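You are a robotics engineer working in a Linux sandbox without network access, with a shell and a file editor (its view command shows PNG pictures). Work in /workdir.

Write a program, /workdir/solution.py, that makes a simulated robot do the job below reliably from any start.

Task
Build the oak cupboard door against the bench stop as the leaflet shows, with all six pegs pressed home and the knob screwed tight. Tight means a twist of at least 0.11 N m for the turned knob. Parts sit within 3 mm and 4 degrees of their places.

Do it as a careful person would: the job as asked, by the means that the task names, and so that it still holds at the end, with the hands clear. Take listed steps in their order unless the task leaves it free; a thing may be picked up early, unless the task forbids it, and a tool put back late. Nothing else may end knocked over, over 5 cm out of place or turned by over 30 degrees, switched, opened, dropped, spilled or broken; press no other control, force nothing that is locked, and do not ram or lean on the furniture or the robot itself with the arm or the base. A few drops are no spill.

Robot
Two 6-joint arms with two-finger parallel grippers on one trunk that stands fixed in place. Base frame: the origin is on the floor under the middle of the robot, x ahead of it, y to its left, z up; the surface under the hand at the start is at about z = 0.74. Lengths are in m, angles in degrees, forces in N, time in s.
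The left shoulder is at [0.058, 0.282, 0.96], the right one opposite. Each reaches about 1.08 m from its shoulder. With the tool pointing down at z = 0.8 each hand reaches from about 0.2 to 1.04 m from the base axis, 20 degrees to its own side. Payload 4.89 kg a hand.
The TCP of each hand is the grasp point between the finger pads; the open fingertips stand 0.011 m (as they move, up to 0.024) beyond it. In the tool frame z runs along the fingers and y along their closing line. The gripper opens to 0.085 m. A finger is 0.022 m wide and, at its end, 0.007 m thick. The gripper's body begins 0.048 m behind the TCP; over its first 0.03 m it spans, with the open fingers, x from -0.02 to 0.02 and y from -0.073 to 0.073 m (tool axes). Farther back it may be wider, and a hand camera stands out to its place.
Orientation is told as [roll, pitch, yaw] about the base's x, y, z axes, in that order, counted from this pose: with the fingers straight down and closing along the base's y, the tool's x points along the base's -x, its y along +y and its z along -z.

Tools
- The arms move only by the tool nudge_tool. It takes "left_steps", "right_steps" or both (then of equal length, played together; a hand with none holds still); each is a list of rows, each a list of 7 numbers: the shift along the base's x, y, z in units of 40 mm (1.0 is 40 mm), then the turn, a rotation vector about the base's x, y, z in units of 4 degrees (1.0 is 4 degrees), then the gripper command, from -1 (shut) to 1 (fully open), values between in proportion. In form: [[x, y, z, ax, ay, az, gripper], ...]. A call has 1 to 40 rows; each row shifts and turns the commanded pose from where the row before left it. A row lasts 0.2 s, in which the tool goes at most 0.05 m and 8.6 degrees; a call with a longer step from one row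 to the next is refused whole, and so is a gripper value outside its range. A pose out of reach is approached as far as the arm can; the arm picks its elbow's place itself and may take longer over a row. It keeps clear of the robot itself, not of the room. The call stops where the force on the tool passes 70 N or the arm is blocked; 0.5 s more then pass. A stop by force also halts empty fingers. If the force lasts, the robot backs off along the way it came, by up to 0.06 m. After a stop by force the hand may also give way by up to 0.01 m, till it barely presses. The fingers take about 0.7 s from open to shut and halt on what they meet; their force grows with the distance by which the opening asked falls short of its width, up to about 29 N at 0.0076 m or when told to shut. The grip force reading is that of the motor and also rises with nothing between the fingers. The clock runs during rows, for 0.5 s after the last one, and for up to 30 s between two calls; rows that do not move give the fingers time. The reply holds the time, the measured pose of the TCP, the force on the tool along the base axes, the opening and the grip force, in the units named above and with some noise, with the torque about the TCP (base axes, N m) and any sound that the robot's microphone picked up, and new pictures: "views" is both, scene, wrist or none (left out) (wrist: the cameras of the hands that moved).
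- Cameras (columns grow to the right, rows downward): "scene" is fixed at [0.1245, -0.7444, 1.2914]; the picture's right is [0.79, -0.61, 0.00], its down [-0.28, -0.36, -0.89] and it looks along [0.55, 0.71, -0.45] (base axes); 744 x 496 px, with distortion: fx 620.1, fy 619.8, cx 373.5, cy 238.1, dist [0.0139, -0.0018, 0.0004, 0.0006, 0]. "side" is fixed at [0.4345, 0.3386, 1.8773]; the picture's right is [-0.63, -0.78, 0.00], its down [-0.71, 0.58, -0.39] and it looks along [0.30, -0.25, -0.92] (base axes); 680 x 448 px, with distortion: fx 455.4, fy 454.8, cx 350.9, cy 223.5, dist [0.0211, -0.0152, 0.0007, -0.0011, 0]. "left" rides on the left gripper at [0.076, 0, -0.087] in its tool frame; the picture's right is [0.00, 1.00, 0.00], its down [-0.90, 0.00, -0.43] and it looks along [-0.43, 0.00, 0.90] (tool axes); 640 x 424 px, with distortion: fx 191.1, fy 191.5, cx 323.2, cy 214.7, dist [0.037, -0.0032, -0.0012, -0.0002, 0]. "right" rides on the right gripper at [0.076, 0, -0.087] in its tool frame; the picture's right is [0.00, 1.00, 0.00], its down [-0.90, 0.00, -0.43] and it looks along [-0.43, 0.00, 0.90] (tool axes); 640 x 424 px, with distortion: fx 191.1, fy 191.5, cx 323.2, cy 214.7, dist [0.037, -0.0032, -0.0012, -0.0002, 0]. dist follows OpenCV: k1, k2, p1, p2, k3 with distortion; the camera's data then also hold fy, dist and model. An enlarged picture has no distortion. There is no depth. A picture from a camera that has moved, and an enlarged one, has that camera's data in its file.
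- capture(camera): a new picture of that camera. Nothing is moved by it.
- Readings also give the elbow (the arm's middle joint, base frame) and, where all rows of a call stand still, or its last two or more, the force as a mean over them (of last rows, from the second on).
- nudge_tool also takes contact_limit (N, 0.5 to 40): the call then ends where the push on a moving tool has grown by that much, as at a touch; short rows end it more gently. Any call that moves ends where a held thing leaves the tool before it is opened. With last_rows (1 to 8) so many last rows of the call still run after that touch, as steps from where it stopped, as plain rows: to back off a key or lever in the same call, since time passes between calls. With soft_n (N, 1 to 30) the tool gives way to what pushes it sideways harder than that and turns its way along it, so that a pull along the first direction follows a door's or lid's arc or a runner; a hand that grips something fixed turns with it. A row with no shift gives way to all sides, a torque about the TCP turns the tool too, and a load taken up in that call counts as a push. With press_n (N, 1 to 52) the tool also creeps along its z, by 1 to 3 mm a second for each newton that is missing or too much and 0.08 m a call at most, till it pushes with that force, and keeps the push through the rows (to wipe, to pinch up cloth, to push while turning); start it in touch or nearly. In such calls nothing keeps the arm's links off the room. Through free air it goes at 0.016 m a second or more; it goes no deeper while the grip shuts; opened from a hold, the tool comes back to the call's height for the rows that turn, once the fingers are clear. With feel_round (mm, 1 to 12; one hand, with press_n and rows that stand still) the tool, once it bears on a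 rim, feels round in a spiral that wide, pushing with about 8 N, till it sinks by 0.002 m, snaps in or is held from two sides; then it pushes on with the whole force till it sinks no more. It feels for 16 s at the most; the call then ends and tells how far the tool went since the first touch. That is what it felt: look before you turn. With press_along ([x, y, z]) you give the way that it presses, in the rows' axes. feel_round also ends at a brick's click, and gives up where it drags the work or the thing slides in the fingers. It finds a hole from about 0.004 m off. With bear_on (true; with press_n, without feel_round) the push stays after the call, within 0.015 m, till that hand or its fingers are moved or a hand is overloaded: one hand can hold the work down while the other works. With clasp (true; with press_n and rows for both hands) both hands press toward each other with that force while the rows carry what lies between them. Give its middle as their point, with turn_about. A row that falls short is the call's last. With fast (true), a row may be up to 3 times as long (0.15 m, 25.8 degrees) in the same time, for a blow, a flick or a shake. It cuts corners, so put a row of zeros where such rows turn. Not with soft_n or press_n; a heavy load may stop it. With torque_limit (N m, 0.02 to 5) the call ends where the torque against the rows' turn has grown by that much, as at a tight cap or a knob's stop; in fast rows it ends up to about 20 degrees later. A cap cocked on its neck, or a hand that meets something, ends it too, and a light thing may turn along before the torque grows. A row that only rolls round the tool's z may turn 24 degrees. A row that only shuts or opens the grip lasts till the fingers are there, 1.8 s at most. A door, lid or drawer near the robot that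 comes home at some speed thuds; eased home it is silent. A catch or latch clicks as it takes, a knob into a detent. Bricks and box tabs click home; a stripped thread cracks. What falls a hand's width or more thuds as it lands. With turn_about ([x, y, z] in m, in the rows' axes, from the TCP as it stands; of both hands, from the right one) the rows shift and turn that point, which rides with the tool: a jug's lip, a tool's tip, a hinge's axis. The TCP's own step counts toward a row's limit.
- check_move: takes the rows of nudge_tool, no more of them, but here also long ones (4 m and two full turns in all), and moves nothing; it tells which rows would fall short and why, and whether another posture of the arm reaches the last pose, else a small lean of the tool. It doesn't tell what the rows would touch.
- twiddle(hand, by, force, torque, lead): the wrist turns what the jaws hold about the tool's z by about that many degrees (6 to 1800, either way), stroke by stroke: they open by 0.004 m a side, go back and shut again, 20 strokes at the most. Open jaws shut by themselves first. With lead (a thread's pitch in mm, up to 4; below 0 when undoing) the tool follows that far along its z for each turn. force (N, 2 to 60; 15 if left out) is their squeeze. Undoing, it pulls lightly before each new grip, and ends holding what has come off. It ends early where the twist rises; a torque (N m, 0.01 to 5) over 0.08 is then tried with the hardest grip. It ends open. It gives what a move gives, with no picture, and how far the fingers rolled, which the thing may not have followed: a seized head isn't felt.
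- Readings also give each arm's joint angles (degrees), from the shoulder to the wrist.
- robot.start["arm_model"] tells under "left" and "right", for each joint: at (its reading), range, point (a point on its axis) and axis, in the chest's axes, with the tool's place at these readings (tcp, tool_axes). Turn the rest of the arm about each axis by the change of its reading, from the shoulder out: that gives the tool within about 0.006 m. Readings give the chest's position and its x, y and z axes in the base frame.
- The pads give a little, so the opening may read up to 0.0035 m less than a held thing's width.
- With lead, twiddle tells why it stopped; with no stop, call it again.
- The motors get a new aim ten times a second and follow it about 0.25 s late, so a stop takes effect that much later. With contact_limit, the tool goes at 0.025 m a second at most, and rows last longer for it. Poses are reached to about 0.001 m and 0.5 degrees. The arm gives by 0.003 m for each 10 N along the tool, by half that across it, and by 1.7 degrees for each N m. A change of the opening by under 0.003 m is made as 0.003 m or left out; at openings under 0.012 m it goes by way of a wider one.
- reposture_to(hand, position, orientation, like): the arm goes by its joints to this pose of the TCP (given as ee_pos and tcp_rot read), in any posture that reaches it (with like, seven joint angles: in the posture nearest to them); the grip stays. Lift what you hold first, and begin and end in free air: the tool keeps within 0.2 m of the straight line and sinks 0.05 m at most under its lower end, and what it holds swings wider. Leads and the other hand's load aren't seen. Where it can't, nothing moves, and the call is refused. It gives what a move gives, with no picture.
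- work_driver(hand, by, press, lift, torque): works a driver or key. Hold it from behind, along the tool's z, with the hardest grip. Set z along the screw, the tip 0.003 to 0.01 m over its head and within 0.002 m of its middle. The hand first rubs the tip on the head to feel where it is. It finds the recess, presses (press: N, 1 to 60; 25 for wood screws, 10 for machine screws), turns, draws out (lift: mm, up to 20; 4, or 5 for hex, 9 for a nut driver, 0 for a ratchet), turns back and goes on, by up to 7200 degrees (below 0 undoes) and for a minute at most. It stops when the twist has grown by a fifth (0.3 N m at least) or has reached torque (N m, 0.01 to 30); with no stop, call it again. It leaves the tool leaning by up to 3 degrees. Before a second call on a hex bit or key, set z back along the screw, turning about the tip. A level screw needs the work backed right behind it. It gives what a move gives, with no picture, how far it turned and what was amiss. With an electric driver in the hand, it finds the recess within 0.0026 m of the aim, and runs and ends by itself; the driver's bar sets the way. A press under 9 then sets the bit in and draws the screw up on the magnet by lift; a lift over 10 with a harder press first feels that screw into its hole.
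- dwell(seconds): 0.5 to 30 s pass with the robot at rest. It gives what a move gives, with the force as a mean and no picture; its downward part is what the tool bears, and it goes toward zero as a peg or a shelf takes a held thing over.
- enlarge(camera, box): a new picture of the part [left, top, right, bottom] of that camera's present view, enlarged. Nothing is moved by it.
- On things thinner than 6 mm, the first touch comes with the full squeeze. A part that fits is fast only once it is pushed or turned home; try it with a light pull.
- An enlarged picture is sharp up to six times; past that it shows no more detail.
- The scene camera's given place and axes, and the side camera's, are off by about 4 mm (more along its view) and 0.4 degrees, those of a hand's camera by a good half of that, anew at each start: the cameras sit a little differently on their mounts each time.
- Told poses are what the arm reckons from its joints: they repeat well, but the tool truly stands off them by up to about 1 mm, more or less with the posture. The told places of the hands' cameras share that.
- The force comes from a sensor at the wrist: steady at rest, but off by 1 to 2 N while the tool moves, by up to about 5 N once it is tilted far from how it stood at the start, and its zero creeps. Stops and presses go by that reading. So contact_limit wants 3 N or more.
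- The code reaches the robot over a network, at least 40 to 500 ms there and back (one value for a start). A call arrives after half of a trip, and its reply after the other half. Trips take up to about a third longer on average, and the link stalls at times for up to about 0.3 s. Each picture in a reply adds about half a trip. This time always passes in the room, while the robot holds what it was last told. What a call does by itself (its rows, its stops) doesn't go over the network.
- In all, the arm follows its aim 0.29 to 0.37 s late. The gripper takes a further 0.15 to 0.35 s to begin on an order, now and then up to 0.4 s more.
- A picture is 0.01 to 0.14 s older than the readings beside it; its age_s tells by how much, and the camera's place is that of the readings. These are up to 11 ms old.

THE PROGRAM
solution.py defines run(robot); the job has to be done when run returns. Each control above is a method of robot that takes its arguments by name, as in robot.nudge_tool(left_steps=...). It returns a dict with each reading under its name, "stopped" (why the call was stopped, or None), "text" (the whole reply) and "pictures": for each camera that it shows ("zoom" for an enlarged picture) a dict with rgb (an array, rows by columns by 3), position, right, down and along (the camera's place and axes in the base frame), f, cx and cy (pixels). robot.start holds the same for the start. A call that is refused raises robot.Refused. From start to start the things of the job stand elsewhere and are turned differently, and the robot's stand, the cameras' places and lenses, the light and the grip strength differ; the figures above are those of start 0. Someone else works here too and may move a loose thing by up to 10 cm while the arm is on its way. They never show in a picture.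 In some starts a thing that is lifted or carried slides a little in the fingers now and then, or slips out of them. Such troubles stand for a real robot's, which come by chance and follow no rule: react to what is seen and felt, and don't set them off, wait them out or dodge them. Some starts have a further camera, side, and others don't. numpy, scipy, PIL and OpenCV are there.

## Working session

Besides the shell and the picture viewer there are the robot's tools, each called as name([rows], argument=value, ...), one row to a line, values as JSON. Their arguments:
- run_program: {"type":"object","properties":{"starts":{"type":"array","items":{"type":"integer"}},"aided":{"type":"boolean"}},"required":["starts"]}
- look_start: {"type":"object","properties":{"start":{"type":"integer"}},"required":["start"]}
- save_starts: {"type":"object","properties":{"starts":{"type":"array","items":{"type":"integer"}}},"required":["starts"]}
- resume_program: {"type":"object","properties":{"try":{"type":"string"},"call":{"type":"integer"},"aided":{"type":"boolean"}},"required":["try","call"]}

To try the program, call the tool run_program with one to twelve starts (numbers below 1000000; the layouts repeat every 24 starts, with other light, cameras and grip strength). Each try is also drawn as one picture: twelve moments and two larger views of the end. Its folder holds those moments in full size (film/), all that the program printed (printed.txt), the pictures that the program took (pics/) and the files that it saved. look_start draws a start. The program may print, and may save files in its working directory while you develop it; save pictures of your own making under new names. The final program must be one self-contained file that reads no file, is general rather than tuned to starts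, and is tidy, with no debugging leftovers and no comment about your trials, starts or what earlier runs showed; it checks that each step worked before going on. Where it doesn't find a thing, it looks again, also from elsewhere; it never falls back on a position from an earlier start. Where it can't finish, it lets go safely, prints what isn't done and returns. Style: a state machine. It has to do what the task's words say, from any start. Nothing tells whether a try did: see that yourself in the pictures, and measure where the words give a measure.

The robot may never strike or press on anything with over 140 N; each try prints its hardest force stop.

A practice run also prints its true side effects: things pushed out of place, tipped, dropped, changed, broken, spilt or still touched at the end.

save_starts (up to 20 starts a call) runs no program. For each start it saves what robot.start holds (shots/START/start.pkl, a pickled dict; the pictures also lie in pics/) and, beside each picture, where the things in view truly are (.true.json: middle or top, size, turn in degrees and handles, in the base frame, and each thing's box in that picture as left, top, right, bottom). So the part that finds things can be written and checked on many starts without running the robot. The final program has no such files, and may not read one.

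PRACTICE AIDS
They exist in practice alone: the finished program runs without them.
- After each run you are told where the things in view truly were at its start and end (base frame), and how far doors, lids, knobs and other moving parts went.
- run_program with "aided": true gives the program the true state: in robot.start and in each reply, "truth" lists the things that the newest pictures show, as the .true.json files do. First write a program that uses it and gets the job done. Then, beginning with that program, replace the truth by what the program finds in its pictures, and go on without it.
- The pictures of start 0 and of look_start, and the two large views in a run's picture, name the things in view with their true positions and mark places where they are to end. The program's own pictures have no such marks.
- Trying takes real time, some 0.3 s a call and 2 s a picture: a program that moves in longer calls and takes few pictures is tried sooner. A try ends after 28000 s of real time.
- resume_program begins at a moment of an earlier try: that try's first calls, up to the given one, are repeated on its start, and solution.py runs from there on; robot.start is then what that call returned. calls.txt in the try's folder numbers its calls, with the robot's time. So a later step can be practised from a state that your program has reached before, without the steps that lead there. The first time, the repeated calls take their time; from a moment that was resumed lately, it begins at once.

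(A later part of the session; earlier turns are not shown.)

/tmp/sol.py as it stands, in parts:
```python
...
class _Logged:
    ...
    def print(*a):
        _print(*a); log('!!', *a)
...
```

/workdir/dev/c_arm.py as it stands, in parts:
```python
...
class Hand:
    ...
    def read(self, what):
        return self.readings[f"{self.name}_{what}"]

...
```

```bash
cd /workdir/dev; for r in ../runs/031_*; do echo -n "$(basename $r): "; grep "'contact_limit': 35" $r/trace.txt | sed -E 's/.* F\[([^]]*)\].*gap [0-9.]* t=[0-9.]*(.*)\([0-9.]*s\)/\1 \2/' | awk '{printf "%s%s%s ", $3, ($0~/snap/?"s":""), ($0~/STOP/?"!":"")}'; echo; done; grep -n "70 N\|passed" ../runs/030_start18/trace.txt | cut -c1-420; grep -h twiddle ../runs/031_*/trace.txt | sed -E 's/.*(T\[[^]]*\]).*t=[0-9.]*(.*)/\1 \2/' | cut -c1-200 | head -40
```

```text
031_start18: 16.2s 21.7 29.5 30.1s 22.5 23.1s 16.7s 20.4s 14.0s 
031_start28: 15.1s 12.5s 15.7s 17.3s 19.2s 16.2s 
031_start29: 16.9s 20.1 21.9s 17.6s 20.8s 20.1s 19.5s 
031_start30: 16.4s 16.6s 16.9s 17.3s 17.1s 16.6s 
031_start31: 19.2s 16.3s 20.5s 20.9s 21.0s 20.6s 
031_start32: 17.6s 23.2 25.7s 15.8s 19.1s 20.4s 16.7s 
031_start33: 14.6s 15.3s 16.6s 18.6s 19.0s 23.3 24.8s 
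031_start34: 17.2s 15.6s 18.8s 20.3s 22.1s 18.8s 
031_start35: 16.6s 14.7s 20.2s 19.6s 16.5s 17.9s 
031_start36: 20.5 28.9 29.4s 15.2s 16.9s 17.6s 19.5s 17.1s 
031_start37: 15.8s 15.6s 16.1s 18.0s 20.3s 
031_start38: 16.8s 15.4s 16.0s 15.6s 16.1s 12.8s 
324:#208 nudge_tool {} R n6 d[0.0, 0.0, -5.0] g-1.00 -> [0.8768, -0.077, 0.8023] [-0.1, 0.1, -0.1] F[-0.3, -0.3, 1.2] T[0.0, 0.02, 0.01] gap 0.0 t=445.1 STOP stopped in row 5 (right hand): the force on the tool passed its limit at 70 N (the readings are from after the stop); the commanded pose is now the measured one || heard: snap / stops so far: 1, the hardest at 70 N (3.2s)
325:>> !! the pegs in the hinge stile: stopped in row 5 (right hand): the force on the tool passed its limit at 70 N (the readings are from after the stop); the commanded pose is now the measured one
327:#209 nudge_tool {} R n19 d[-375.5, -474.1, 148.0] g1.00 -> [0.5018, -0.5508, 0.9501] [0.1, -0.1, 0.0] F[0.4, -0.1, -0.3] T[0.01, 0.07, 0.0] gap 0.085 t=449.9 || stops so far: 1, the hardest at 70 N (4.4s)
329:#210 nudge_tool {} L n13 d[100.1, -410.2, 50.3] g1.00 -> [0.5996, 0.1405, 0.9979] [-0.2, 0.1, -0.3] F[-0.4, 0.8, -0.5] T[-0.15, -0.04, 0.01] gap 0.085 R n13 d[99.8, 99.9, 50.1] g1.00 -> [0.6024, -0.4512, 1.0006] [0.1, -0.1, 0.0] F[0.5, -0.3, -0.5] T[0.04, 0.08, -0.01] gap 0.085 t=453.5 || stops so far: 1, the hardest at 70 N (2.6s)
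332:#213 nudge_tool {} L n7 d[170.1, -0.2, 0.4] g1.00 -> [0.7697, 0.1406, 0.9987] [-0.3, 0.1, -0.3] F[0.2, 0.7, -0.4] T[-0.1, 0.05, 0.02] gap 0.085 R n7 d[169.6, 0.1, -0.1] g1.00 -> [0.7715, -0.4507, 0.9998] [0.1, -0.1, 0.0] F[0.3, -0.1, -0.1] T[0.03, 0.04, 0.01] gap 0.085 t=456.8 || stops so far: 1, the hardest at 70 N (1.7s)
335:#216 nudge_tool {} L n6 d[120.1, -0.2, 40.2] g1.00 -> [0.8894, 0.1401, 1.0388] [0.0, -11.7, 0.1] F[-1.3, 0.0, 0.3] T[-0.02, -0.17, 0.0] gap 0.085 R n6 d[119.9, -0.1, 40.2] g1.00 -> [0.8917, -0.4507, 1.0404] [0.0, -12.0, 0.0] F[-0.1, 0.6, -0.7] T[-0.07, -0.02, -0.01] gap 0.085 t=459.8 || stops so far: 1, the hardest at 70 N (1.5s)
338:#219 nudge_tool {} L n11 d[0.2, 310.0, 0.1] g1.00 -> [0.89, 0.4498, 1.0392] [0.2, -12.1, 0.0] F[-0.1, 0.0, 0.1] T[-0.02, -0.01, 0.0] gap 0.085 R n11 d[-0.1, 309.9, -0.0] g1.00 -> [0.8917, -0.1416, 1.0404] [0.0, -12.1, -0.1] F[-0.3, 0.4, -0.1] T[-0.03, -0.03, 0.0] gap 0.085 t=463.9 || stops so far: 1, the hardest at 70 N (2.3s)
341:#222 nudge_tool {} L n6 d[-120.0, 0.1, -40.0] g1.00 -> [0.77, 0.4498, 0.9984] [0.1, 0.1, 0.0] F[0.2, 0.2, -0.3] T[-0.03, 0.04, 0.01] gap 0.085 R n6 d[-120.1, 0.2, -40.0] g1.00 -> [0.772, -0.1414, 1.0009] [0.0, 0.0, -0.1] F[0.4, 0.0, -0.1] T[0.0, 0.07, 0.01] gap 0.085 t=467.0 || stops so far: 1, the hardest at 70 N (1.7s)
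344:#225 nudge_tool {} L n7 d[-170.0, 0.1, 0.3] g1.00 -> [0.6001, 0.4497, 0.9993] [0.1, 0.1, 0.1] F[0.0, 0.2, -0.6] T[-0.03, -0.01, 0.02] gap 0.085 R n7 d[-170.2, 0.1, -0.2] g1.00 -> [0.6012, -0.1412, 1.0] [0.0, 0.0, -0.1] F[0.5, 0.1, -0.5] T[0.0, 0.06, 0.01] gap 0.085 t=470.3 || stops so far: 1, the hardest at 70 N (1.7s)
347:#228 nudge_tool {} L n13 d[-100.0, 100.1, -50.0] g1.00 -> [0.5007, 0.5501, 0.9488] [0.0, 0.1, 0.0] F[-0.3, 0.3, 0.0] T[-0.04, -0.03, 0.0] gap 0.085 R n13 d[-100.0, -409.9, -49.9] g1.00 -> [0.5013, -0.5514, 0.9506] [-0.1, 0.1, -0.1] F[0.6, 0.1, 0.2] T[-0.02, 0.09, 0.0] gap 0.085 t=474.8 || stops so far: 1, the hardest at 70 N (2.4s)
357:#229 nudge_tool {} L n13 d[330.2, -145.6, -114.2] g-0.43 -> [0.8295, 0.404, 0.8345] [0.0, -20.0, 0.2] F[-0.1, 0.3, -0.8] T[-0.06, -0.02, -0.01] gap 0.0242 t=484.7 || stops so far: 1, the hardest at 70 N (6.2s)
360:#231 nudge_tool {'contact_limit': 4} L n3 d[0.6, -0.3, -44.9] g-0.43 -> [0.8305, 0.4036, 0.7897] [0.0, -20.0, 0.2] F[-0.9, 0.7, 0.0] T[-0.1, -0.11, -0.04] gap 0.0242 t=487.9 || stops so far: 1, the hardest at 70 N (2.0s)
361:#232 nudge_tool {} L n1 d[0.0, 0.0, 0.0] g-1.00 -> [0.8306, 0.4035, 0.7897] [0.0, -20.1, -0.2] F[-0.5, 0.9, -0.3] T[-0.12, -0.05, -0.03] gap 0.0133 t=489.6 || stops so far: 1, the hardest at 70 N (1.4s)
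362:#233 nudge_tool {} L n26 d[37.7, -479.9, 28.9] g-1.00 -> [0.8682, -0.0754, 0.8233] [0.0, -20.4, -0.2] F[-2.0, 2.3, 6.8] T[-0.11, -0.27, -0.02] gap 0.0133 t=495.9 || stops so far: 1, the hardest at 70 N (7.3s)
369:#236 nudge_tool {} L n3 d[0.1, 0.1, -9.4] g-1.00 -> [0.8686, -0.0754, 0.8188] [-0.1, -20.8, -0.1] F[-1.9, 1.6, 15.2] T[0.01, -0.28, -0.02] gap 0.0133 t=498.5 || stops so far: 1, the hardest at 70 N (2.7s)
370:#237 nudge_tool {'contact_limit': 4} L n1 d[0.0, 0.0, -9.0] g-1.00 -> [0.8689, -0.0754, 0.8132] [-0.1, -20.3, -0.1] F[-0.6, 0.2, 0.4] T[-0.04, -0.06, 0.01] gap 0.0133 t=500.1 STOP stopped in row 1 (left hand): the force on the tool changed by as much as was asked; the commanded pose now lies on the row's line, as far along as the tool got || stops so far: 1, the hardest at 70 N (2.8s)
371:#238 nudge_tool {} L n3 d[-2.3, -0.7, -3.9] g-1.00 -> [0.8668, -0.0756, 0.8133] [-0.2, -19.9, 0.0] F[0.7, 0.7, 3.8] T[-0.06, -0.19, -0.02] gap 0.0133 t=501.7 || stops so far: 1, the hardest at 70 N (2.3s)
372:#239 nudge_tool {'contact_limit': 4} L n1 d[-0.2, -0.5, -13.0] g-1.00 -> [0.8667, -0.0758, 0.8132] [-0.1, -19.9, 0.0] F[-0.2, 0.2, 0.2] T[-0.07, -0.07, -0.02] gap 0.0133 t=503.0 STOP stopped in row 1 (left hand): the force on the tool changed by as much as was asked; the commanded pose now lies on the row's line, as far along as the tool got || stops so far: 1, the hardest at 70 N (2.4s)
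373:#240 nudge_tool {} L n3 d[1.7, -2.1, -3.9] g-1.00 -> [0.8674, -0.0772, 0.8133] [0.0, -20.1, 0.0] F[-2.9, 3.2, 6.3] T[-0.01, -0.16, 0.0] gap 0.0133 t=504.6 || stops so far: 1, the hardest at 70 N (2.8s)
374:#241 nudge_tool {'contact_limit': 4} L n1 d[0.0, 0.0, -9.0] g-1.00 -> [0.8674, -0.0772, 0.8133] [0.0, -20.2, 0.0] F[-0.9, 0.9, 1.1] T[-0.06, -0.16, -0.01] gap 0.0133 t=506.0 STOP stopped in row 1 (left hand): the force on the tool changed by as much as was asked; the commanded pose now lies on the row's line, as far along as the tool got || stops so far: 1, the hardest at 70 N (2.3s)
375:#242 nudge_tool {} L n3 d[1.0, 2.9, -4.0] g-1.00 -> [0.8682, -0.0765, 0.8132] [-0.3, -19.7, 0.0] F[-1.9, -0.8, 5.5] T[-0.2, -0.09, -0.06] gap 0.0133 t=507.6 || stops so far: 1, the hardest at 70 N (2.8s)
376:#243 nudge_tool {'contact_limit': 4} L n1 d[0.2, 2.2, -12.9] g-1.00 -> [0.8684, -0.076, 0.813] [-0.3, -19.8, 0.0] F[-1.1, 1.2, 0.7] T[-0.17, -0.04, -0.05] gap 0.0133 t=508.8 STOP stopped in row 1 (left hand): the force on the tool changed by as much as was asked; the commanded pose now lies on the row's line, as far along as the tool got || stops so far: 1, the hardest at 70 N (2.3s)
377:#244 nudge_tool {} L n3 d[1.8, -0.1, -3.7] g-1.00 -> [0.8693, -0.0765, 0.8131] [0.4, -19.8, -0.2] F[-3.0, 1.2, 6.0] T[-0.11, -0.05, -0.03] gap 0.0133 t=510.4 || stops so far: 1, the hardest at 70 N (2.9s)
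378:#245 nudge_tool {'contact_limit': 4} L n1 d[0.0, 0.0, -9.0] g-1.00 -> [0.8698, -0.0762, 0.8132] [0.4, -19.7, -0.2] F[-1.9, -0.1, 1.0] T[-0.11, -0.15, -0.04] gap 0.0133 t=511.8 STOP stopped in row 1 (left hand): the force on the tool changed by as much as was asked; the commanded pose now lies on the row's line, as far along as the tool got || stops so far: 1, the hardest at 70 N (2.6s)
379:#246 nudge_tool {} L n3 d[-3.2, -1.7, -3.9] g-1.00 -> [0.8686, -0.0764, 0.8131] [0.2, -20.6, -0.1] F[1.2, 2.0, 5.8] T[0.0, -0.28, -0.01] gap 0.0133 t=513.4 || stops so far: 1, the hardest at 70 N (3.0s)
380:#247 nudge_tool {'contact_limit': 4} L n1 d[0.0, 0.0, -9.0] g-1.00 -> [0.8684, -0.0768, 0.8131] [0.2, -20.7, -0.1] F[0.5, 0.9, 0.7] T[-0.15, -0.06, -0.03] gap 0.0133 t=514.7 STOP stopped in row 1 (left hand): the force on the tool changed by as much as was asked; the commanded pose now lies on the row's line, as far along as the tool got || stops so far: 1, the hardest at 70 N (2.2s)
381:#248 nudge_tool {} L n3 d[-1.8, 2.5, -3.8] g-1.00 -> [0.8667, -0.0759, 0.8134] [-0.4, -20.0, 0.1] F[1.2, -0.9, 5.2] T[-0.16, -0.17, -0.04] gap 0.0133 t=516.4 || stops so far: 1, the hardest at 70 N (3.1s)
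382:#249 nudge_tool {'contact_limit': 4} L n1 d[-0.1, 1.6, -13.1] g-1.00 -> [0.8667, -0.0755, 0.8134] [-0.5, -19.7, 0.2] F[-0.5, 0.7, 0.7] T[-0.13, -0.17, -0.02] gap 0.0133 t=517.8 STOP stopped in row 1 (left hand): the force on the tool changed by as much as was asked; the commanded pose now lies on the row's line, as far along as the tool got || stops so far: 1, the hardest at 70 N (2.6s)
383:#250 nudge_tool {} L n3 d[3.5, -2.4, -4.1] g-1.00 -> [0.8679, -0.0775, 0.8132] [0.4, -19.6, -0.1] F[-3.9, 3.0, 5.2] T[0.0, -0.2, 0.0] gap 0.0133 t=519.4 || stops so far: 1, the hardest at 70 N (3.0s)
384:#251 nudge_tool {'contact_limit': 4} L n1 d[0.0, 0.0, -9.0] g-1.00 -> [0.8681, -0.0779, 0.8131] [0.3, -19.6, -0.1] F[-2.3, 0.7, -0.3] T[-0.02, -0.29, 0.01] gap 0.0133 t=520.6 STOP stopped in row 1 (left hand): the force on the tool changed by as much as was asked; the commanded pose now lies on the row's line, as far along as the tool got || stops so far: 1, the hardest at 70 N (2.3s)
385:#252 nudge_tool {} L n3 d[2.1, 3.6, -3.8] g-1.00 -> [0.8699, -0.0758, 0.8131] [-0.4, -20.0, 0.1] F[-4.3, -2.8, 5.8] T[-0.09, -0.09, 0.0] gap 0.0129 t=522.2 || stops so far: 1, the hardest at 70 N (3.2s)
386:#253 nudge_tool {'contact_limit': 4} L n1 d[0.0, 0.0, -9.0] g-1.00 -> [0.8704, -0.0753, 0.8127] [-0.2, -20.0, 0.1] F[-0.9, -0.4, 0.6] T[-0.09, -0.12, -0.03] gap 0.0129 t=523.5 STOP stopped in row 1 (left hand): the force on the tool changed by as much as was asked; the commanded pose now lies on the row's line, as far along as the tool got || stops so far: 1, the hardest at 70 N (3.3s)
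387:#254 nudge_tool {} L n3 d[-5.6, -0.8, -3.4] g-1.00 -> [0.8665, -0.075, 0.8129] [0.2, -20.4, 0.0] F[1.9, 0.1, 5.3] T[-0.1, -0.3, -0.02] gap 0.0129 t=525.1 || stops so far: 1, the hardest at 70 N (3.0s)
388:#255 nudge_tool {'contact_limit': 4} L n1 d[-1.7, -1.1, -12.6] g-1.00 -> [0.866, -0.0755, 0.8129] [0.2, -20.1, 0.0] F[0.6, 0.3, 0.9] T[-0.09, -0.11, -0.02] gap 0.0129 t=526.5 STOP stopped in row 1 (left hand): the force on the tool changed by as much as was asked; the commanded pose now lies on the row's line, as far along as the tool got || stops so far: 1, the hardest at 70 N (2.6s)
389:#256 nudge_tool {} L n3 d[2.4, -4.2, -3.6] g-1.00 -> [0.8682, -0.0781, 0.8128] [0.1, -20.1, 0.1] F[-3.0, 4.3, 6.1] T[-0.04, -0.1, -0.04] gap 0.0129 t=528.1 || stops so far: 1, the hardest at 70 N (3.0s)
390:#257 nudge_tool {'contact_limit': 4} L n1 d[0.0, 0.0, -9.0] g-1.00 -> [0.868, -0.0782, 0.8127] [0.0, -20.3, 0.2] F[-1.5, 1.7, 1.3] T[-0.16, -0.14, -0.05] gap 0.0129 t=529.5 STOP stopped in row 1 (left hand): the force on the tool changed by as much as was asked; the commanded pose now lies on the row's line, as far along as the tool got || stops so far: 1, the hardest at 70 N (2.5s)
391:#258 nudge_tool {} L n3 d[0.4, 5.7, -3.4] g-1.00 -> [0.8684, -0.075, 0.8127] [-0.4, -19.8, 0.2] F[-2.0, -2.4, 5.6] T[-0.28, -0.13, -0.05] gap 0.0129 t=531.0 || stops so far: 1, the hardest at 70 N (3.2s)
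392:#259 nudge_tool {'contact_limit': 4} L n1 d[0.0, 0.0, -9.0] g-1.00 -> [0.8689, -0.0742, 0.8129] [-0.1, -19.6, 0.2] F[-1.8, -0.6, 0.6] T[-0.12, -0.24, -0.02] gap 0.0129 t=532.4 STOP stopped in row 1 (left hand): the force on the tool changed by as much as was asked; the commanded pose now lies on the row's line, as far along as the tool got || stops so far: 1, the hardest at 70 N (2.6s)
393:#260 nudge_tool {} L n3 d[3.1, -1.9, -3.6] g-1.00 -> [0.8709, -0.0751, 0.8128] [0.2, -20.1, -0.4] F[-4.7, 1.5, 5.9] T[-0.03, -0.12, -0.01] gap 0.0129 t=534.0 || stops so far: 1, the hardest at 70 N (3.1s)
394:#261 nudge_tool {'contact_limit': 4} L n1 d[0.0, 0.0, -9.0] g-1.00 -> [0.8711, -0.0756, 0.8127] [0.2, -20.1, -0.4] F[-2.2, 0.2, 0.4] T[0.0, -0.23, 0.01] gap 0.0129 t=535.3 STOP stopped in row 1 (left hand): the force on the tool changed by as much as was asked; the commanded pose now lies on the row's line, as far along as the tool got || stops so far: 1, the hardest at 70 N (2.7s)
395:#262 nudge_tool {} L n3 d[-6.3, -2.3, -3.4] g-1.00 -> [0.8669, -0.0767, 0.8126] [-0.1, -20.2, 0.2] F[1.3, 3.0, 6.2] T[-0.08, -0.3, -0.04] gap 0.0129 t=536.9 || stops so far: 1, the hardest at 70 N (3.0s)
396:#263 nudge_tool {'contact_limit': 4} L n1 d[0.0, 0.0, -9.0] g-1.00 -> [0.8667, -0.0771, 0.8125] [-0.1, -20.4, 0.2] F[-0.5, 1.1, 1.0] T[-0.13, -0.21, -0.05] gap 0.0129 t=538.2 STOP stopped in row 1 (left hand): the force on the tool changed by as much as was asked; the commanded pose now lies on the row's line, as far along as the tool got || stops so far: 1, the hardest at 70 N (2.6s)
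397:#264 nudge_tool {} L n3 d[-1.9, 2.8, -3.2] g-1.00 -> [0.8638, -0.0752, 0.8125] [-0.3, -19.9, -0.2] F[0.8, -0.9, 3.5] T[-0.14, -0.15, -0.05] gap 0.0129 t=539.9 || stops so far: 1, the hardest at 70 N (3.9s)
398:#265 nudge_tool {'contact_limit': 4} L n1 d[1.0, 0.9, -12.2] g-1.00 -> [0.864, -0.0751, 0.8125] [-0.2, -20.0, -0.1] F[0.0, -0.3, 0.4] T[-0.04, -0.11, -0.01] gap 0.0129 t=541.2 STOP stopped in row 1 (left hand): the force on the tool changed by as much as was asked; the commanded pose now lies on the row's line, as far along as the tool got || stops so far: 1, the hardest at 70 N (2.6s)
399:#266 nudge_tool {} L n3 d[2.6, -4.6, -3.2] g-1.00 -> [0.8655, -0.0788, 0.8124] [0.4, -19.6, -0.3] F[-3.6, 4.6, 6.1] T[-0.05, -0.17, -0.03] gap 0.0129 t=542.9 || stops so far: 1, the hardest at 70 N (2.9s)
400:#267 nudge_tool {'contact_limit': 4} L n1 d[0.0, 0.0, -9.0] g-1.00 -> [0.8656, -0.0789, 0.8124] [0.3, -19.8, -0.3] F[-1.7, 2.1, 0.6] T[-0.18, -0.23, -0.06] gap 0.0129 t=544.3 STOP stopped in row 1 (left hand): the force on the tool changed by as much as was asked; the commanded pose now lies on the row's line, as far along as the tool got || stops so far: 1, the hardest at 70 N (2.6s)
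401:#268 nudge_tool {} L n3 d[1.0, 6.4, -3.1] g-1.00 -> [0.8663, -0.0735, 0.8128] [-0.3, -19.8, 0.1] F[-1.9, -2.5, 4.5] T[-0.06, -0.09, 0.0] gap 0.0129 t=545.9 || stops so far: 1, the hardest at 70 N (3.4s)
402:#269 nudge_tool {'contact_limit': 4} L n1 d[0.3, 1.0, -12.5] g-1.00 -> [0.8664, -0.0735, 0.8128] [-0.1, -19.7, 0.1] F[-0.6, -0.9, 0.9] T[-0.04, -0.14, 0.0] gap 0.0129 t=547.1 STOP stopped in row 1 (left hand): the force on the tool changed by as much as was asked; the commanded pose now lies on the row's line, as far along as the tool got || stops so far: 1, the hardest at 70 N (2.5s)
403:#270 nudge_tool {} L n3 d[3.8, -6.2, -3.5] g-1.00 -> [0.8704, -0.0788, 0.8124] [0.1, -19.8, 0.1] F[-3.5, 2.9, 5.4] T[0.04, -0.1, 0.0] gap 0.0129 t=548.7 || stops so far: 1, the hardest at 70 N (3.1s)
< truncated lines 62-672 >
...: 1, the hardest at 70 N (2.1s)
1740:#1207 nudge_tool {} L n6 d[-120.0, 0.1, -39.9] g1.00 -> [0.7699, 0.4496, 0.9994] [-0.1, 0.1, -0.1] F[0.1, -1.4, 0.1] T[0.16, 0.05, 0.04] gap 0.0846 R n6 d[-120.1, 0.0, -39.9] g1.00 -> [0.7716, -0.1413, 1.0004] [0.1, 0.2, -0.1] F[1.3, 0.0, -0.4] T[0.01, 0.19, -0.01] gap 0.085 t=2414.7 || stops so far: 1, the hardest at 70 N (1.4s)
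1743:#1210 nudge_tool {} L n7 d[-170.0, 0.1, -0.1] g1.00 -> [0.5998, 0.4494, 0.9988] [-0.1, 0.0, -0.1] F[0.0, -1.3, -0.5] T[0.16, 0.03, 0.03] gap 0.0846 R n7 d[-170.1, 0.1, -0.0] g1.00 -> [0.6009, -0.1409, 1.0004] [0.1, 0.2, -0.1] F[1.4, 0.1, -0.5] T[-0.01, 0.19, 0.01] gap 0.085 t=2417.9 || stops so far: 1, the hardest at 70 N (1.6s)
1746:#1213 nudge_tool {} L n13 d[-99.9, 100.2, -49.9] g1.00 -> [0.5003, 0.5497, 0.9497] [-0.1, 0.1, -0.1] F[0.3, -1.8, 0.3] T[0.23, 0.06, 0.03] gap 0.0846 R n13 d[-99.9, -410.1, -50.0] g1.00 -> [0.5014, -0.5508, 0.9497] [-0.2, 0.0, -0.1] F[1.4, 0.3, 0.2] T[-0.05, 0.21, 0.02] gap 0.085 t=2422.4 || stops so far: 1, the hardest at 70 N (2.2s)
1753:#1214 nudge_tool {} R n14 d[140.9, 359.7, -117.9] g-0.43 -> [0.6421, -0.1905, 0.8315] [0.0, -0.3, -19.7] F[1.0, -0.1, -0.1] T[0.01, 0.15, 0.03] gap 0.0246 t=2428.7 || stops so far: 1, the hardest at 70 N (3.8s)
1756:#1216 nudge_tool {'contact_limit': 4} R n3 d[0.1, -0.2, -44.8] g-0.43 -> [0.6426, -0.191, 0.7873] [0.1, 0.0, -20.0] F[0.6, -0.1, 0.2] T[0.0, 0.09, 0.03] gap 0.0246 t=2432.0 || stops so far: 1, the hardest at 70 N (1.7s)
1757:#1217 nudge_tool {} R n1 d[0.0, 0.0, 0.0] g-1.00 -> [0.6426, -0.191, 0.7873] [0.1, 0.0, -20.0] F[0.8, 0.1, 0.4] T[-0.01, 0.13, 0.03] gap 0.0133 t=2433.6 || stops so far: 1, the hardest at 70 N (1.3s)
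1758:#1218 nudge_tool {} R n9 d[-7.7, 100.2, 34.1] g-1.00 -> [0.6346, -0.0911, 0.8212] [0.1, 0.2, -40.1] F[1.1, 0.0, -0.4] T[0.0, 0.16, 0.01] gap 0.0133 t=2436.4 || stops so far: 1, the hardest at 70 N (3.0s)
1767:#1221 nudge_tool {} R n8 d[6.8, -100.4, -2.9] g-1.00 -> [0.6415, -0.1916, 0.8182] [0.1, 0.2, -40.1] F[0.8, 0.0, 0.1] T[0.01, 0.14, 0.0] gap 0.0133 t=2440.2 || stops so far: 1, the hardest at 70 N (2.4s)
1768:#1222 nudge_tool {'contact_limit': 4} R n7 d[0.1, -0.0, -100.1] g-1.00 -> [0.6414, -0.1913, 0.787] [0.1, 0.2, -40.1] F[0.9, 0.0, 0.2] T[-0.04, 0.08, 0.02] gap 0.0133 t=2442.7 STOP stopped in row 3 (right hand): the force on the tool changed by as much as was asked; the commanded pose now lies on the row's line, as far along as the tool got || stops so far: 1, the hardest at 70 N (2.7s)
1769:#1223 nudge_tool {} R n1 d[0.0, 0.0, 0.0] g-0.43 -> [0.6413, -0.1913, 0.7869] [0.1, 0.2, -40.1] F[0.9, -0.1, -0.3] T[0.0, 0.12, 0.02] gap 0.0242 t=2444.5 || stops so far: 1, the hardest at 70 N (1.9s)
1770:#1224 nudge_tool {} R n15 d[-140.1, -359.8, 163.3] g1.00 -> [0.501, -0.5511, 0.9495] [-0.2, 0.0, -0.2] F[0.9, 0.4, -0.3] T[-0.04, 0.13, 0.01] gap 0.085 t=2448.5 || stops so far: 1, the hardest at 70 N (3.3s)
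1772:#1225 nudge_tool {} L n13 d[99.9, -409.9, 49.8] g1.00 -> [0.6001, 0.1397, 0.9997] [-0.1, 0.1, -0.1] F[0.8, -0.5, -0.7] T[0.03, 0.14, 0.02] gap 0.0846 R n13 d[100.1, 100.0, 50.3] g1.00 -> [0.6015, -0.4514, 1.0003] [-0.2, 0.0, -0.2] F[1.3, 0.0, -0.2] T[-0.01, 0.19, 0.01] gap 0.085 t=2452.1 || stops so far: 1, the hardest at 70 N (2.3s)
1775:#1228 nudge_tool {} L n7 d[170.0, 0.1, -0.2] g1.00 -> [0.7701, 0.1397, 0.9995] [-0.1, 0.1, -0.1] F[-0.4, -0.6, 0.0] T[0.05, -0.04, 0.03] gap 0.0846 R n7 d[169.9, 0.1, 0.0] g1.00 -> [0.7712, -0.4509, 1.0] [0.1, -0.2, 0.3] F[1.0, 0.4, -0.4] T[-0.06, 0.14, 0.01] gap 0.085 t=2455.4 || stops so far: 1, the hardest at 70 N (1.7s)
1778:#1231 nudge_tool {} L n6 d[120.0, 0.1, 39.9] g1.00 -> [0.8903, 0.1401, 1.0394] [0.0, -11.8, -0.2] F[-1.0, -0.9, -0.8] T[0.08, -0.13, 0.04] gap 0.0846 R n6 d[120.0, -0.1, 40.1] g1.00 -> [0.8912, -0.4511, 1.0403] [0.0, -12.0, 0.0] F[0.6, 0.6, -0.3] T[-0.07, 0.11, -0.01] gap 0.085 t=2458.5 || stops so far: 1, the hardest at 70 N (1.4s)
1781:#1234 nudge_tool {} L n11 d[-0.1, 310.0, -0.1] g1.00 -> [0.8902, 0.4499, 1.0396] [0.0, -11.8, -0.2] F[-0.2, -1.2, -0.5] T[0.13, -0.03, 0.05] gap 0.0846 R n11 d[0.0, 310.0, 0.0] g1.00 -> [0.8914, -0.1403, 1.0402] [0.0, -12.1, 0.0] F[0.7, 0.8, -0.2] T[-0.09, 0.11, -0.01] gap 0.085 t=2462.7 || stops so far: 1, the hardest at 70 N (2.1s)
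1784:#1237 nudge_tool {} L n6 d[-120.1, 0.0, -40.2] g1.00 -> [0.77, 0.4496, 0.9993] [-0.1, -0.2, 0.1] F[0.2, -1.2, -0.3] T[0.13, 0.04, 0.02] gap 0.0846 R n6 d[-120.0, -0.3, -40.0] g1.00 -> [0.7716, -0.1409, 1.0009] [0.1, 0.0, -0.1] F[1.4, 0.0, 0.0] T[-0.01, 0.2, 0.01] gap 0.085 t=2465.8 || stops so far: 1, the hardest at 70 N (1.4s)
1787:#1240 nudge_tool {} L n7 d[-170.0, 0.1, -0.0] g1.00 -> [0.6003, 0.4496, 0.9991] [-0.1, -0.2, 0.1] F[-0.1, -0.6, -1.1] T[0.05, 0.01, 0.03] gap 0.0846 R n7 d[-170.1, -0.1, -0.2] g1.00 -> [0.6013, -0.1409, 1.0006] [0.1, 0.0, -0.1] F[1.2, 0.1, -0.4] T[-0.01, 0.19, 0.02] gap 0.085 t=2469.0 || stops so far: 1, the hardest at 70 N (1.5s)
1790:#1243 nudge_tool {} L n13 d[-100.1, 100.1, -50.0] g1.00 -> [0.5004, 0.5492, 0.9494] [0.0, 0.0, 0.1] F[0.1, -1.4, -0.6] T[0.16, 0.04, 0.04] gap 0.0846 R n13 d[-100.0, -410.1, -50.1] g1.00 -> [0.5009, -0.5511, 0.9505] [0.1, 0.1, -0.1] F[1.3, 0.5, -0.4] T[-0.08, 0.18, 0.01] gap 0.085 t=2473.5 || stops so far: 1, the hardest at 70 N (2.4s)
1797:#1244 nudge_tool {} R n14 d[139.1, 360.5, -118.5] g-0.43 -> [0.6399, -0.1902, 0.831] [-0.1, 0.0, -59.9] F[1.0, -0.1, -0.2] T[-0.01, 0.13, 0.0] gap 0.025 t=2479.8 || stops so far: 1, the hardest at 70 N (3.3s)
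1800:#1246 nudge_tool {'contact_limit': 4} R n3 d[0.1, -0.3, -44.7] g-0.43 -> [0.6403, -0.1907, 0.7867] [-0.1, 0.0, -59.9] F[0.9, 0.3, 0.3] T[-0.05, 0.13, 0.03] gap 0.025 t=2483.1 || stops so far: 1, the hardest at 70 N (1.9s)
1801:#1247 nudge_tool {} R n1 d[0.0, 0.0, 0.0] g-1.00 -> [0.6401, -0.1905, 0.7869] [-0.1, 0.0, -59.9] F[1.1, 0.8, 0.2] T[-0.11, 0.15, 0.02] gap 0.0133 t=2484.7 || stops so far: 1, the hardest at 70 N (1.2s)
1802:#1248 nudge_tool {} R n9 d[-5.8, 100.2, 34.4] g-1.00 -> [0.6339, -0.0902, 0.8209] [-0.1, 0.0, -59.9] F[1.4, -0.2, -0.1] T[0.02, 0.19, 0.0] gap 0.0133 t=2487.5 || stops so far: 1, the hardest at 70 N (2.8s)
1811:#1251 nudge_tool {} R n8 d[7.0, -100.4, -2.9] g-1.00 -> [0.6414, -0.1905, 0.8183] [-0.1, 0.0, -59.9] F[1.0, 0.5, -0.6] T[-0.09, 0.15, 0.01] gap 0.0133 t=2491.1 || stops so far: 1, the hardest at 70 N (2.6s)
1812:#1252 nudge_tool {'contact_limit': 4} R n6 d[-0.1, 0.1, -100.0] g-1.00 -> [0.6417, -0.1906, 0.7867] [-0.1, -0.1, -59.9] F[1.3, 0.3, 0.7] T[-0.09, 0.17, 0.02] gap 0.0133 t=2493.7 STOP stopped in row 3 (right hand): the force on the tool changed by as much as was asked; the commanded pose now lies on the row's line, as far along as the tool got || stops so far: 1, the hardest at 70 N (2.5s)
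1813:#1253 nudge_tool {} R n1 d[0.0, 0.0, 0.0] g-0.43 -> [0.6416, -0.1904, 0.7867] [-0.1, 0.0, -59.9] F[1.3, 0.1, -0.1] T[-0.03, 0.19, 0.03] gap 0.0242 t=2495.3 || stops so far: 1, the hardest at 70 N (1.3s)
1814:#1254 nudge_tool {} R n15 d[-140.4, -360.5, 163.6] g1.00 -> [0.5014, -0.5517, 0.9506] [0.0, 0.2, -0.1] F[1.2, 0.6, -0.4] T[-0.09, 0.18, 0.01] gap 0.085 t=2499.3 || stops so far: 1, the hardest at 70 N (2.7s)
1816:#1255 nudge_tool {} L n12 d[69.9, -349.7, 49.9] g1.00 -> [0.5703, 0.1994, 0.9989] [0.0, 0.0, 0.1] F[0.0, -0.8, -0.7] T[0.07, 0.04, 0.02] gap 0.0846 R n12 d[70.0, 160.2, 49.9] g1.00 -> [0.5709, -0.3915, 1.0001] [0.1, -0.1, -0.2] F[1.2, 0.6, -0.2] T[-0.09, 0.17, 0.0] gap 0.085 t=2502.7 || stops so far: 1, the hardest at 70 N (2.1s)
1819:#1258 nudge_tool {} L n7 d[169.9, 0.2, 0.1] g1.00 -> [0.7405, 0.2001, 0.9986] [0.0, 0.0, 0.1] F[-0.1, -0.8, -0.9] T[0.07, 0.01, 0.03] gap 0.0846 R n7 d[170.1, 0.2, 0.1] g1.00 -> [0.7418, -0.3912, 0.9999] [0.1, -0.1, -0.2] F[1.0, 0.6, -0.4] T[-0.07, 0.16, 0.01] gap 0.085 t=2506.0 || stops so far: 1, the hardest at 70 N (1.4s)
1822:#1261 nudge_tool {} L n6 d[119.8, -0.0, 40.2] g1.00 -> [0.8603, 0.2002, 1.0395] [0.0, -12.0, 0.1] F[-1.0, -0.7, -1.0] T[0.06, -0.14, 0.04] gap 0.0846 R n6 d[119.8, 0.1, 40.1] g1.00 -> [0.8615, -0.3915, 1.0401] [0.0, -12.0, -0.1] F[0.7, 0.7, -0.5] T[-0.06, 0.11, -0.02] gap 0.085 t=2509.1 || stops so far: 1, the hardest at 70 N (1.3s)
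1825:#1264 nudge_tool {} L n11 d[-0.1, 309.9, -0.1] g1.00 -> [0.8601, 0.5101, 1.0393] [0.0, -11.9, 0.1] F[-0.2, -0.9, -0.6] T[0.08, -0.02, 0.07] gap 0.0846 R n11 d[-0.1, 310.2, 0.1] g1.00 -> [0.8612, -0.0806, 1.0405] [0.0, -12.0, -0.1] F[0.7, 0.7, -0.6] T[-0.08, 0.09, 0.0] gap 0.085 t=2513.1 || stops so far: 1, the hardest at 70 N (2.0s)
1828:#1267 nudge_tool {} L n6 d[-120.0, -0.0, -40.0] g1.00 -> [0.7399, 0.5096, 0.999] [0.0, 0.1, 0.1] F[0.8, -0.3, -0.8] T[0.0, 0.14, 0.03] gap 0.0846 R n6 d[-120.0, -0.2, -40.1] g1.00 -> [0.7416, -0.0811, 1.0007] [0.1, 0.1, -0.2] F[1.4, 0.1, -0.1] T[0.0, 0.21, 0.0] gap 0.085 t=2516.2 || stops so far: 1, the hardest at 70 N (1.3s)
1831:#1270 nudge_tool {} L n7 d[-170.0, 0.1, 0.1] g1.00 -> [0.5704, 0.5096, 0.999] [0.0, 0.0, 0.1] F[0.2, -1.2, -1.0] T[0.14, 0.04, 0.02] gap 0.0846 R n7 d[-170.1, 0.0, -0.1] g1.00 -> [0.571, -0.0816, 1.0001] [0.1, -0.1, 0.3] F[1.1, 0.5, -0.1] T[-0.07, 0.16, 0.01] gap 0.085 t=2519.5 || stops so far: 1, the hardest at 70 N (1.7s)
1834:#1273 nudge_tool {} L n14 d[-70.1, 40.1, -49.9] g1.00 -> [0.5004, 0.5495, 0.9498] [0.0, 0.1, 0.1] F[-0.5, -1.5, -0.6] T[0.16, -0.06, 0.04] gap 0.0846 R n14 d[-69.9, -469.8, -49.9] g1.00 -> [0.5003, -0.5511, 0.9504] [0.1, 0.0, 0.3] F[1.0, 0.8, -0.3] T[-0.11, 0.15, 0.02] gap 0.085 t=2524.2 || stops so far: 1, the hardest at 70 N (2.3s)
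1841:#1274 nudge_tool {} R n14 d[140.7, 360.7, -118.7] g-0.43 -> [0.6407, -0.1896, 0.8317] [-0.1, 0.0, 40.0] F[1.0, 0.3, -0.1] T[-0.03, 0.15, 0.02] gap 0.0246 t=2530.2 || stops so far: 1, the hardest at 70 N (3.4s)
1844:#1276 nudge_tool {'contact_limit': 4} R n3 d[0.2, 0.6, -45.0] g-0.43 -> [0.6412, -0.1891, 0.7867] [-0.1, 0.0, 40.0] F[0.9, 0.2, 0.3] T[-0.04, 0.15, 0.01] gap 0.0246 t=2533.4 || stops so far: 1, the hardest at 70 N (2.1s)
1845:#1277 nudge_tool {} R n1 d[0.0, 0.0, 0.0] g-1.00 -> [0.6412, -0.1891, 0.7867] [-0.1, 0.0, 40.0] F[0.9, 0.5, 0.1] T[-0.08, 0.16, 0.01] gap 0.0133 t=2535.0 || stops so far: 1, the hardest at 70 N (1.5s)
1846:#1278 nudge_tool {} R n9 d[-6.9, 98.6, 34.6] g-1.00 -> [0.6347, -0.0909, 0.8215] [-0.1, -0.1, 59.6] F[1.2, 0.3, -0.2] T[-0.05, 0.18, 0.01] gap 0.0133 t=2537.8 || stops so far: 1, the hardest at 70 N (3.0s)
1856:#1281 nudge_tool {} R n8 d[6.7, -100.3, -3.1] g-1.00 -> [0.6409, -0.1912, 0.8185] [-0.1, 0.0, 59.6] F[0.9, 0.7, -0.3] T[-0.1, 0.13, 0.01] gap 0.0133 t=2541.3 || stops so far: 1, the hardest at 70 N (2.9s)
1857:#1282 nudge_tool {'contact_limit': 4} R n6 d[-0.1, -0.2, -99.8] g-1.00 -> [0.641, -0.1912, 0.7869] [-0.1, 0.0, 59.6] F[1.6, 0.6, 1.1] T[-0.09, 0.15, 0.01] gap 0.0129 t=2543.9 STOP stopped in row 3 (right hand): the force on the tool changed by as much as was asked; the commanded pose now lies on the row's line, as far along as the tool got || stops so far: 1, the hardest at 70 N (3.1s)
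1858:#1283 nudge_tool {} R n1 d[0.0, 0.0, 0.0] g-0.43 -> [0.6408, -0.1912, 0.7869] [-0.1, 0.0, 59.6] F[1.3, 0.4, -0.1] T[-0.05, 0.2, 0.01] gap 0.0242 t=2545.4 || stops so far: 1, the hardest at 70 N (1.5s)
1859:#1284 nudge_tool {} R n15 d[-139.6, -359.9, 163.4] g1.00 -> [0.5018, -0.551, 0.9501] [-0.1, 0.1, 0.2] F[1.0, 0.6, -0.6] T[-0.1, 0.16, 0.01] gap 0.085 t=2549.4 || stops so far: 1, the hardest at 70 N (2.7s)
T[0.03, 0.15, -0.01]  || fingers rolled: 890.0 / strokes: 6 (123.5s)
T[0.02, 0.11, 0.01]  || fingers rolled: 910.0 / strokes: 6 (131.7s)
T[0.02, 0.07, 0.02]  STOP the twist at the wrist rose to the torque asked for || fingers rolled: 209.0 / strokes: 4 / stopped: the twist at the wrist rose to the torque asked for (66.9s)
T[-0.06, 0.11, -0.01]  || fingers rolled: 890.0 / strokes: 6 (126.8s)
T[-0.07, 0.02, 0.0]  || fingers rolled: 910.0 / strokes: 6 (117.8s)
T[-0.1, 0.14, -0.01]  STOP the twist at the wrist rose to the torque asked for || fingers rolled: 214.0 / strokes: 4 / stopped: the twist at the wrist rose to the torque asked for (69.2s)
T[0.17, -0.03, 0.03]  || fingers rolled: 890.0 / strokes: 6 (118.0s)
T[0.06, 0.09, 0.01]  || fingers rolled: 910.0 / strokes: 6 (121.0s)
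T[0.24, -0.02, 0.03]  STOP the twist at the wrist rose to the torque asked for || fingers rolled: 214.0 / strokes: 4 / stopped: the twist at the wrist rose to the torque asked for (68.3s)
T[0.1, 0.0, -0.02]  || fingers rolled: 970.0 / strokes: 6 (120.4s)
T[0.09, 0.09, -0.01]  || fingers rolled: 910.0 / strokes: 6 (130.1s)
T[0.05, 0.05, 0.0]  STOP the twist at the wrist rose to the torque asked for || fingers rolled: 136.0 / strokes: 3 / stopped: the twist at the wrist rose to the torque asked for (44.4s)
T[-0.07, -0.01, -0.01]  || fingers rolled: 890.0 / strokes: 6 (117.5s)
T[-0.1, -0.05, 0.0]  || fingers rolled: 910.0 / strokes: 6 (114.6s)
T[-0.04, -0.08, 0.01]  STOP the twist at the wrist rose to the torque asked for || fingers rolled: 217.0 / strokes: 4 / stopped: the twist at the wrist rose to the torque asked for (56.5s)
T[0.0, 0.06, 0.01]  || fingers rolled: 990.0 / strokes: 7 (108.3s)
T[-0.07, 0.06, 0.0]  || fingers rolled: 910.0 / strokes: 6 (107.7s)
T[-0.01, 0.03, -0.03]  STOP the twist at the wrist rose to the torque asked for || fingers rolled: 109.0 / strokes: 3 / stopped: the twist at the wrist rose to the torque asked for (55.3s)
T[0.05, 0.01, 0.0]  || fingers rolled: 890.0 / strokes: 6 (119.4s)
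T[0.1, 0.04, -0.01]  || fingers rolled: 910.0 / strokes: 6 (132.2s)
T[0.05, 0.02, 0.0]  STOP the twist at the wrist rose to the torque asked for || fingers rolled: 213.0 / strokes: 4 / stopped: the twist at the wrist rose to the torque asked for (66.2s)
T[0.05, -0.09, -0.02]  || fingers rolled: 940.0 / strokes: 6 (119.6s)
T[0.09, -0.11, 0.0]  || fingers rolled: 900.0 / strokes: 6 (127.0s)
T[0.02, -0.11, -0.02]  STOP the twist at the wrist rose to the torque asked for || fingers rolled: 181.0 / strokes: 4 / stopped: the twist at the wrist rose to the torque asked for (76.5s)
T[-0.03, -0.02, -0.01]  || fingers rolled: 890.0 / strokes: 6 (111.7s)
T[-0.03, -0.06, -0.02]  || fingers rolled: 910.0 / strokes: 6 (159.4s)
T[0.01, -0.02, -0.01]  STOP the twist at the wrist rose to the torque asked for || fingers rolled: 215.0 / strokes: 4 / stopped: the twist at the wrist rose to the torque asked for (67.2s)
T[0.06, 0.2, 0.02]  || fingers rolled: 890.0 / strokes: 6 (139.8s)
T[0.05, 0.22, 0.02]  || fingers rolled: 910.0 / strokes: 6 (133.6s)
T[0.02, 0.21, 0.02]  STOP the twist at the wrist rose to the torque asked for || fingers rolled: 218.0 / strokes: 4 / stopped: the twist at the wrist rose to the torque asked for (72.2s)
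T[-0.12, -0.02, 0.03]  || fingers rolled: 900.0 / strokes: 6 (113.4s)
T[-0.1, -0.03, 0.04]  || fingers rolled: 900.0 / strokes: 6 (152.8s)
T[-0.09, -0.02, 0.02]  STOP the twist at the wrist rose to the torque asked for || fingers rolled: 201.0 / strokes: 4 / stopped: the twist at the wrist rose to the torque asked for (70.6s)
```

```bash
cd /workdir/dev; cat a_base.py b_view.py c_arm.py d_scene.py e_plan.py f_skills.py g_job.py > /tmp/all.py; awk 'length>120{print FILENAME": "FNR": "length}' [a-g]_*.py; python3 - <<'E'
import ast,re,collections
src=open('/tmp/all.py').read(); t=ast.parse(src)
words=collections.Counter(re.findall(r'[A-Za-z_]\w*',src))
names=set()
for n in ast.walk(t):
    if isinstance(n,(ast.FunctionDef,ast.ClassDef)): names.add(n.name)
    if isinstance(n,ast.Name) and isinstance(n.ctx,ast.Store): names.add(n.id)
    if isinstance(n,ast.Attribute) and isinstance(n.ctx,ast.Store): names.add(n.attr)
    if isinstance(n,ast.arg): names.add(n.arg)
    if isinstance(n,ast.alias): names.add(n.asname or n.name)
print([n for n in names if words[n]<2])
for f in ast.walk(t):
    if isinstance(f,ast.FunctionDef):
        st={n.id for n in ast.walk(f) if isinstance(n,ast.Name) and isinstance(n.ctx,ast.Store)}|{a.arg for a in f.args.args}
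        ld={n.id for n in ast.walk(f) if isinstance(n,ast.Name) and isinstance(n.ctx,ast.Load)}
        if st-ld-{'_','self'}: print(f.name,st-ld-{'_','self'})
E
```

```text
e_plan.py: 72: 121
f_skills.py: 142: 123
f_skills.py: 284: 122
f_skills.py: 307: 121
['__add__', 'closing_pegs', 'hinge_pegs', 'closing_stile', 'square_up']
```

```bash
cd /workdir/dev; for r in 031_start18 031_start36 031_start33 031_start32; do grep -B1 "'contact_limit': 35" ../runs/$r/trace.txt | grep '^#' | sed -E "s/nudge_tool \{'contact_limit': ([0-9]*)\}/cl\1/; s/ T\[[^]]*\]//; s/STOP.*/STOP/; s/gap 0.0 //" | cut -c1-130 | awk '/cl4 /{if(n>1)printf "%s",b; b=$0"\n"; n=0; next}{b=b $0"\n"; n++}END{if(n>1)printf "%s",b}'; echo; done
```

```text
#206 cl4 R n2 d[0.4, 0.1, -35.3] g-1.00 -> [0.8767, -0.0767, 0.8084] [0.1, 0.2, -0.1] F[0.7, 0.1, -0.2] t=443.1 STOP
#207 cl35 R n10 d[0.3, 0.8, -15.2] g-1.00 -> [0.8768, -0.0756, 0.8064] [0.1, -0.1, -0.1] F[-5.6, -2.7, 21.7] t=446.1 (4.1s)
#208 cl35 R n6 d[0.0, 0.0, -5.0] g-1.00 -> [0.877, -0.0754, 0.8056] [0.1, -0.1, -0.1] F[-8.1, -3.3, 29.5] t=448.3 (4.0s)
#209 cl35 R n4 d[0.0, 0.0, -4.0] g-1.00 -> [0.877, -0.0756, 0.8021] [-0.1, -0.4, -0.1] F[-6.9, -4.7, 30.1] t=450.1 || heard: snap 
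#224 cl4 L n2 d[0.2, -0.0, -34.7] g-1.00 -> [0.8746, 0.1752, 0.8074] [-0.1, 0.2, 0.1] F[-0.6, -0.3, -0.9] t=480.9 STOP
#225 cl35 L n10 d[0.6, -0.2, -15.4] g-1.00 -> [0.8751, 0.175, 0.8059] [0.2, -0.4, 0.1] F[-9.7, 0.3, 22.5] t=483.9 (5.4s)
#226 cl35 L n6 d[0.0, 0.0, -5.0] g-1.00 -> [0.8752, 0.175, 0.8014] [0.3, -0.4, 0.1] F[-10.5, 2.2, 23.1] t=486.1 || heard: snap (4.

#223 cl4 L n2 d[0.2, -0.1, -34.7] g-1.00 -> [0.8798, -0.0004, 0.8115] [-0.2, -14.8, 20.2] F[0.4, -0.3, 0.5] t=416.7 STOP
#224 cl35 L n11 d[0.3, -0.3, -17.7] g-1.00 -> [0.8803, -0.0014, 0.8073] [0.3, -15.3, 19.6] F[-3.9, 2.8, 20.5] t=419.7 (4.5s)
#225 cl35 L n6 d[0.0, 0.0, -5.0] g-1.00 -> [0.8804, -0.0015, 0.8071] [0.3, -15.4, 19.6] F[-6.1, 4.5, 28.9] t=421.6 (3.7s)
#226 cl35 L n4 d[0.0, 0.0, -4.0] g-1.00 -> [0.8804, -0.0018, 0.803] [0.2, -15.4, 19.6] F[-4.6, 3.5, 29.4] t=423.2 || heard: snap (

#498 cl4 L n2 d[-0.1, -0.0, -34.6] g-1.00 -> [0.7237, -0.1258, 0.8079] [0.0, 0.3, -100.0] F[-1.3, -0.5, 1.2] t=1248.7 STOP
#499 cl35 L n10 d[-0.3, -0.0, -16.2] g-1.00 -> [0.7244, -0.1265, 0.8056] [0.4, 0.2, -100.0] F[-5.5, 2.3, 23.3] t=1252.0 (5.1s)
#500 cl35 L n6 d[0.0, 0.0, -5.0] g-1.00 -> [0.7247, -0.1265, 0.8017] [0.4, 0.2, -100.0] F[-6.1, 2.5, 24.8] t=1254.4 || heard: snap

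#195 cl4 R n2 d[0.4, -0.1, -35.1] g-1.00 -> [0.8243, -0.0736, 0.8131] [0.2, 0.2, -0.4] F[-0.3, 0.2, 1.0] t=364.1 STOP
#196 cl35 R n12 d[0.2, -0.2, -20.5] g-1.00 -> [0.8251, -0.0731, 0.8054] [0.0, -0.6, 0.2] F[-4.3, 0.1, 23.2] t=367.3 (4.9s)
#197 cl35 R n6 d[0.0, 0.0, -5.0] g-1.00 -> [0.8244, -0.0736, 0.8016] [-0.2, -0.6, 0.1] F[-5.7, -3.1, 25.7] t=369.3 || heard: snap 
```

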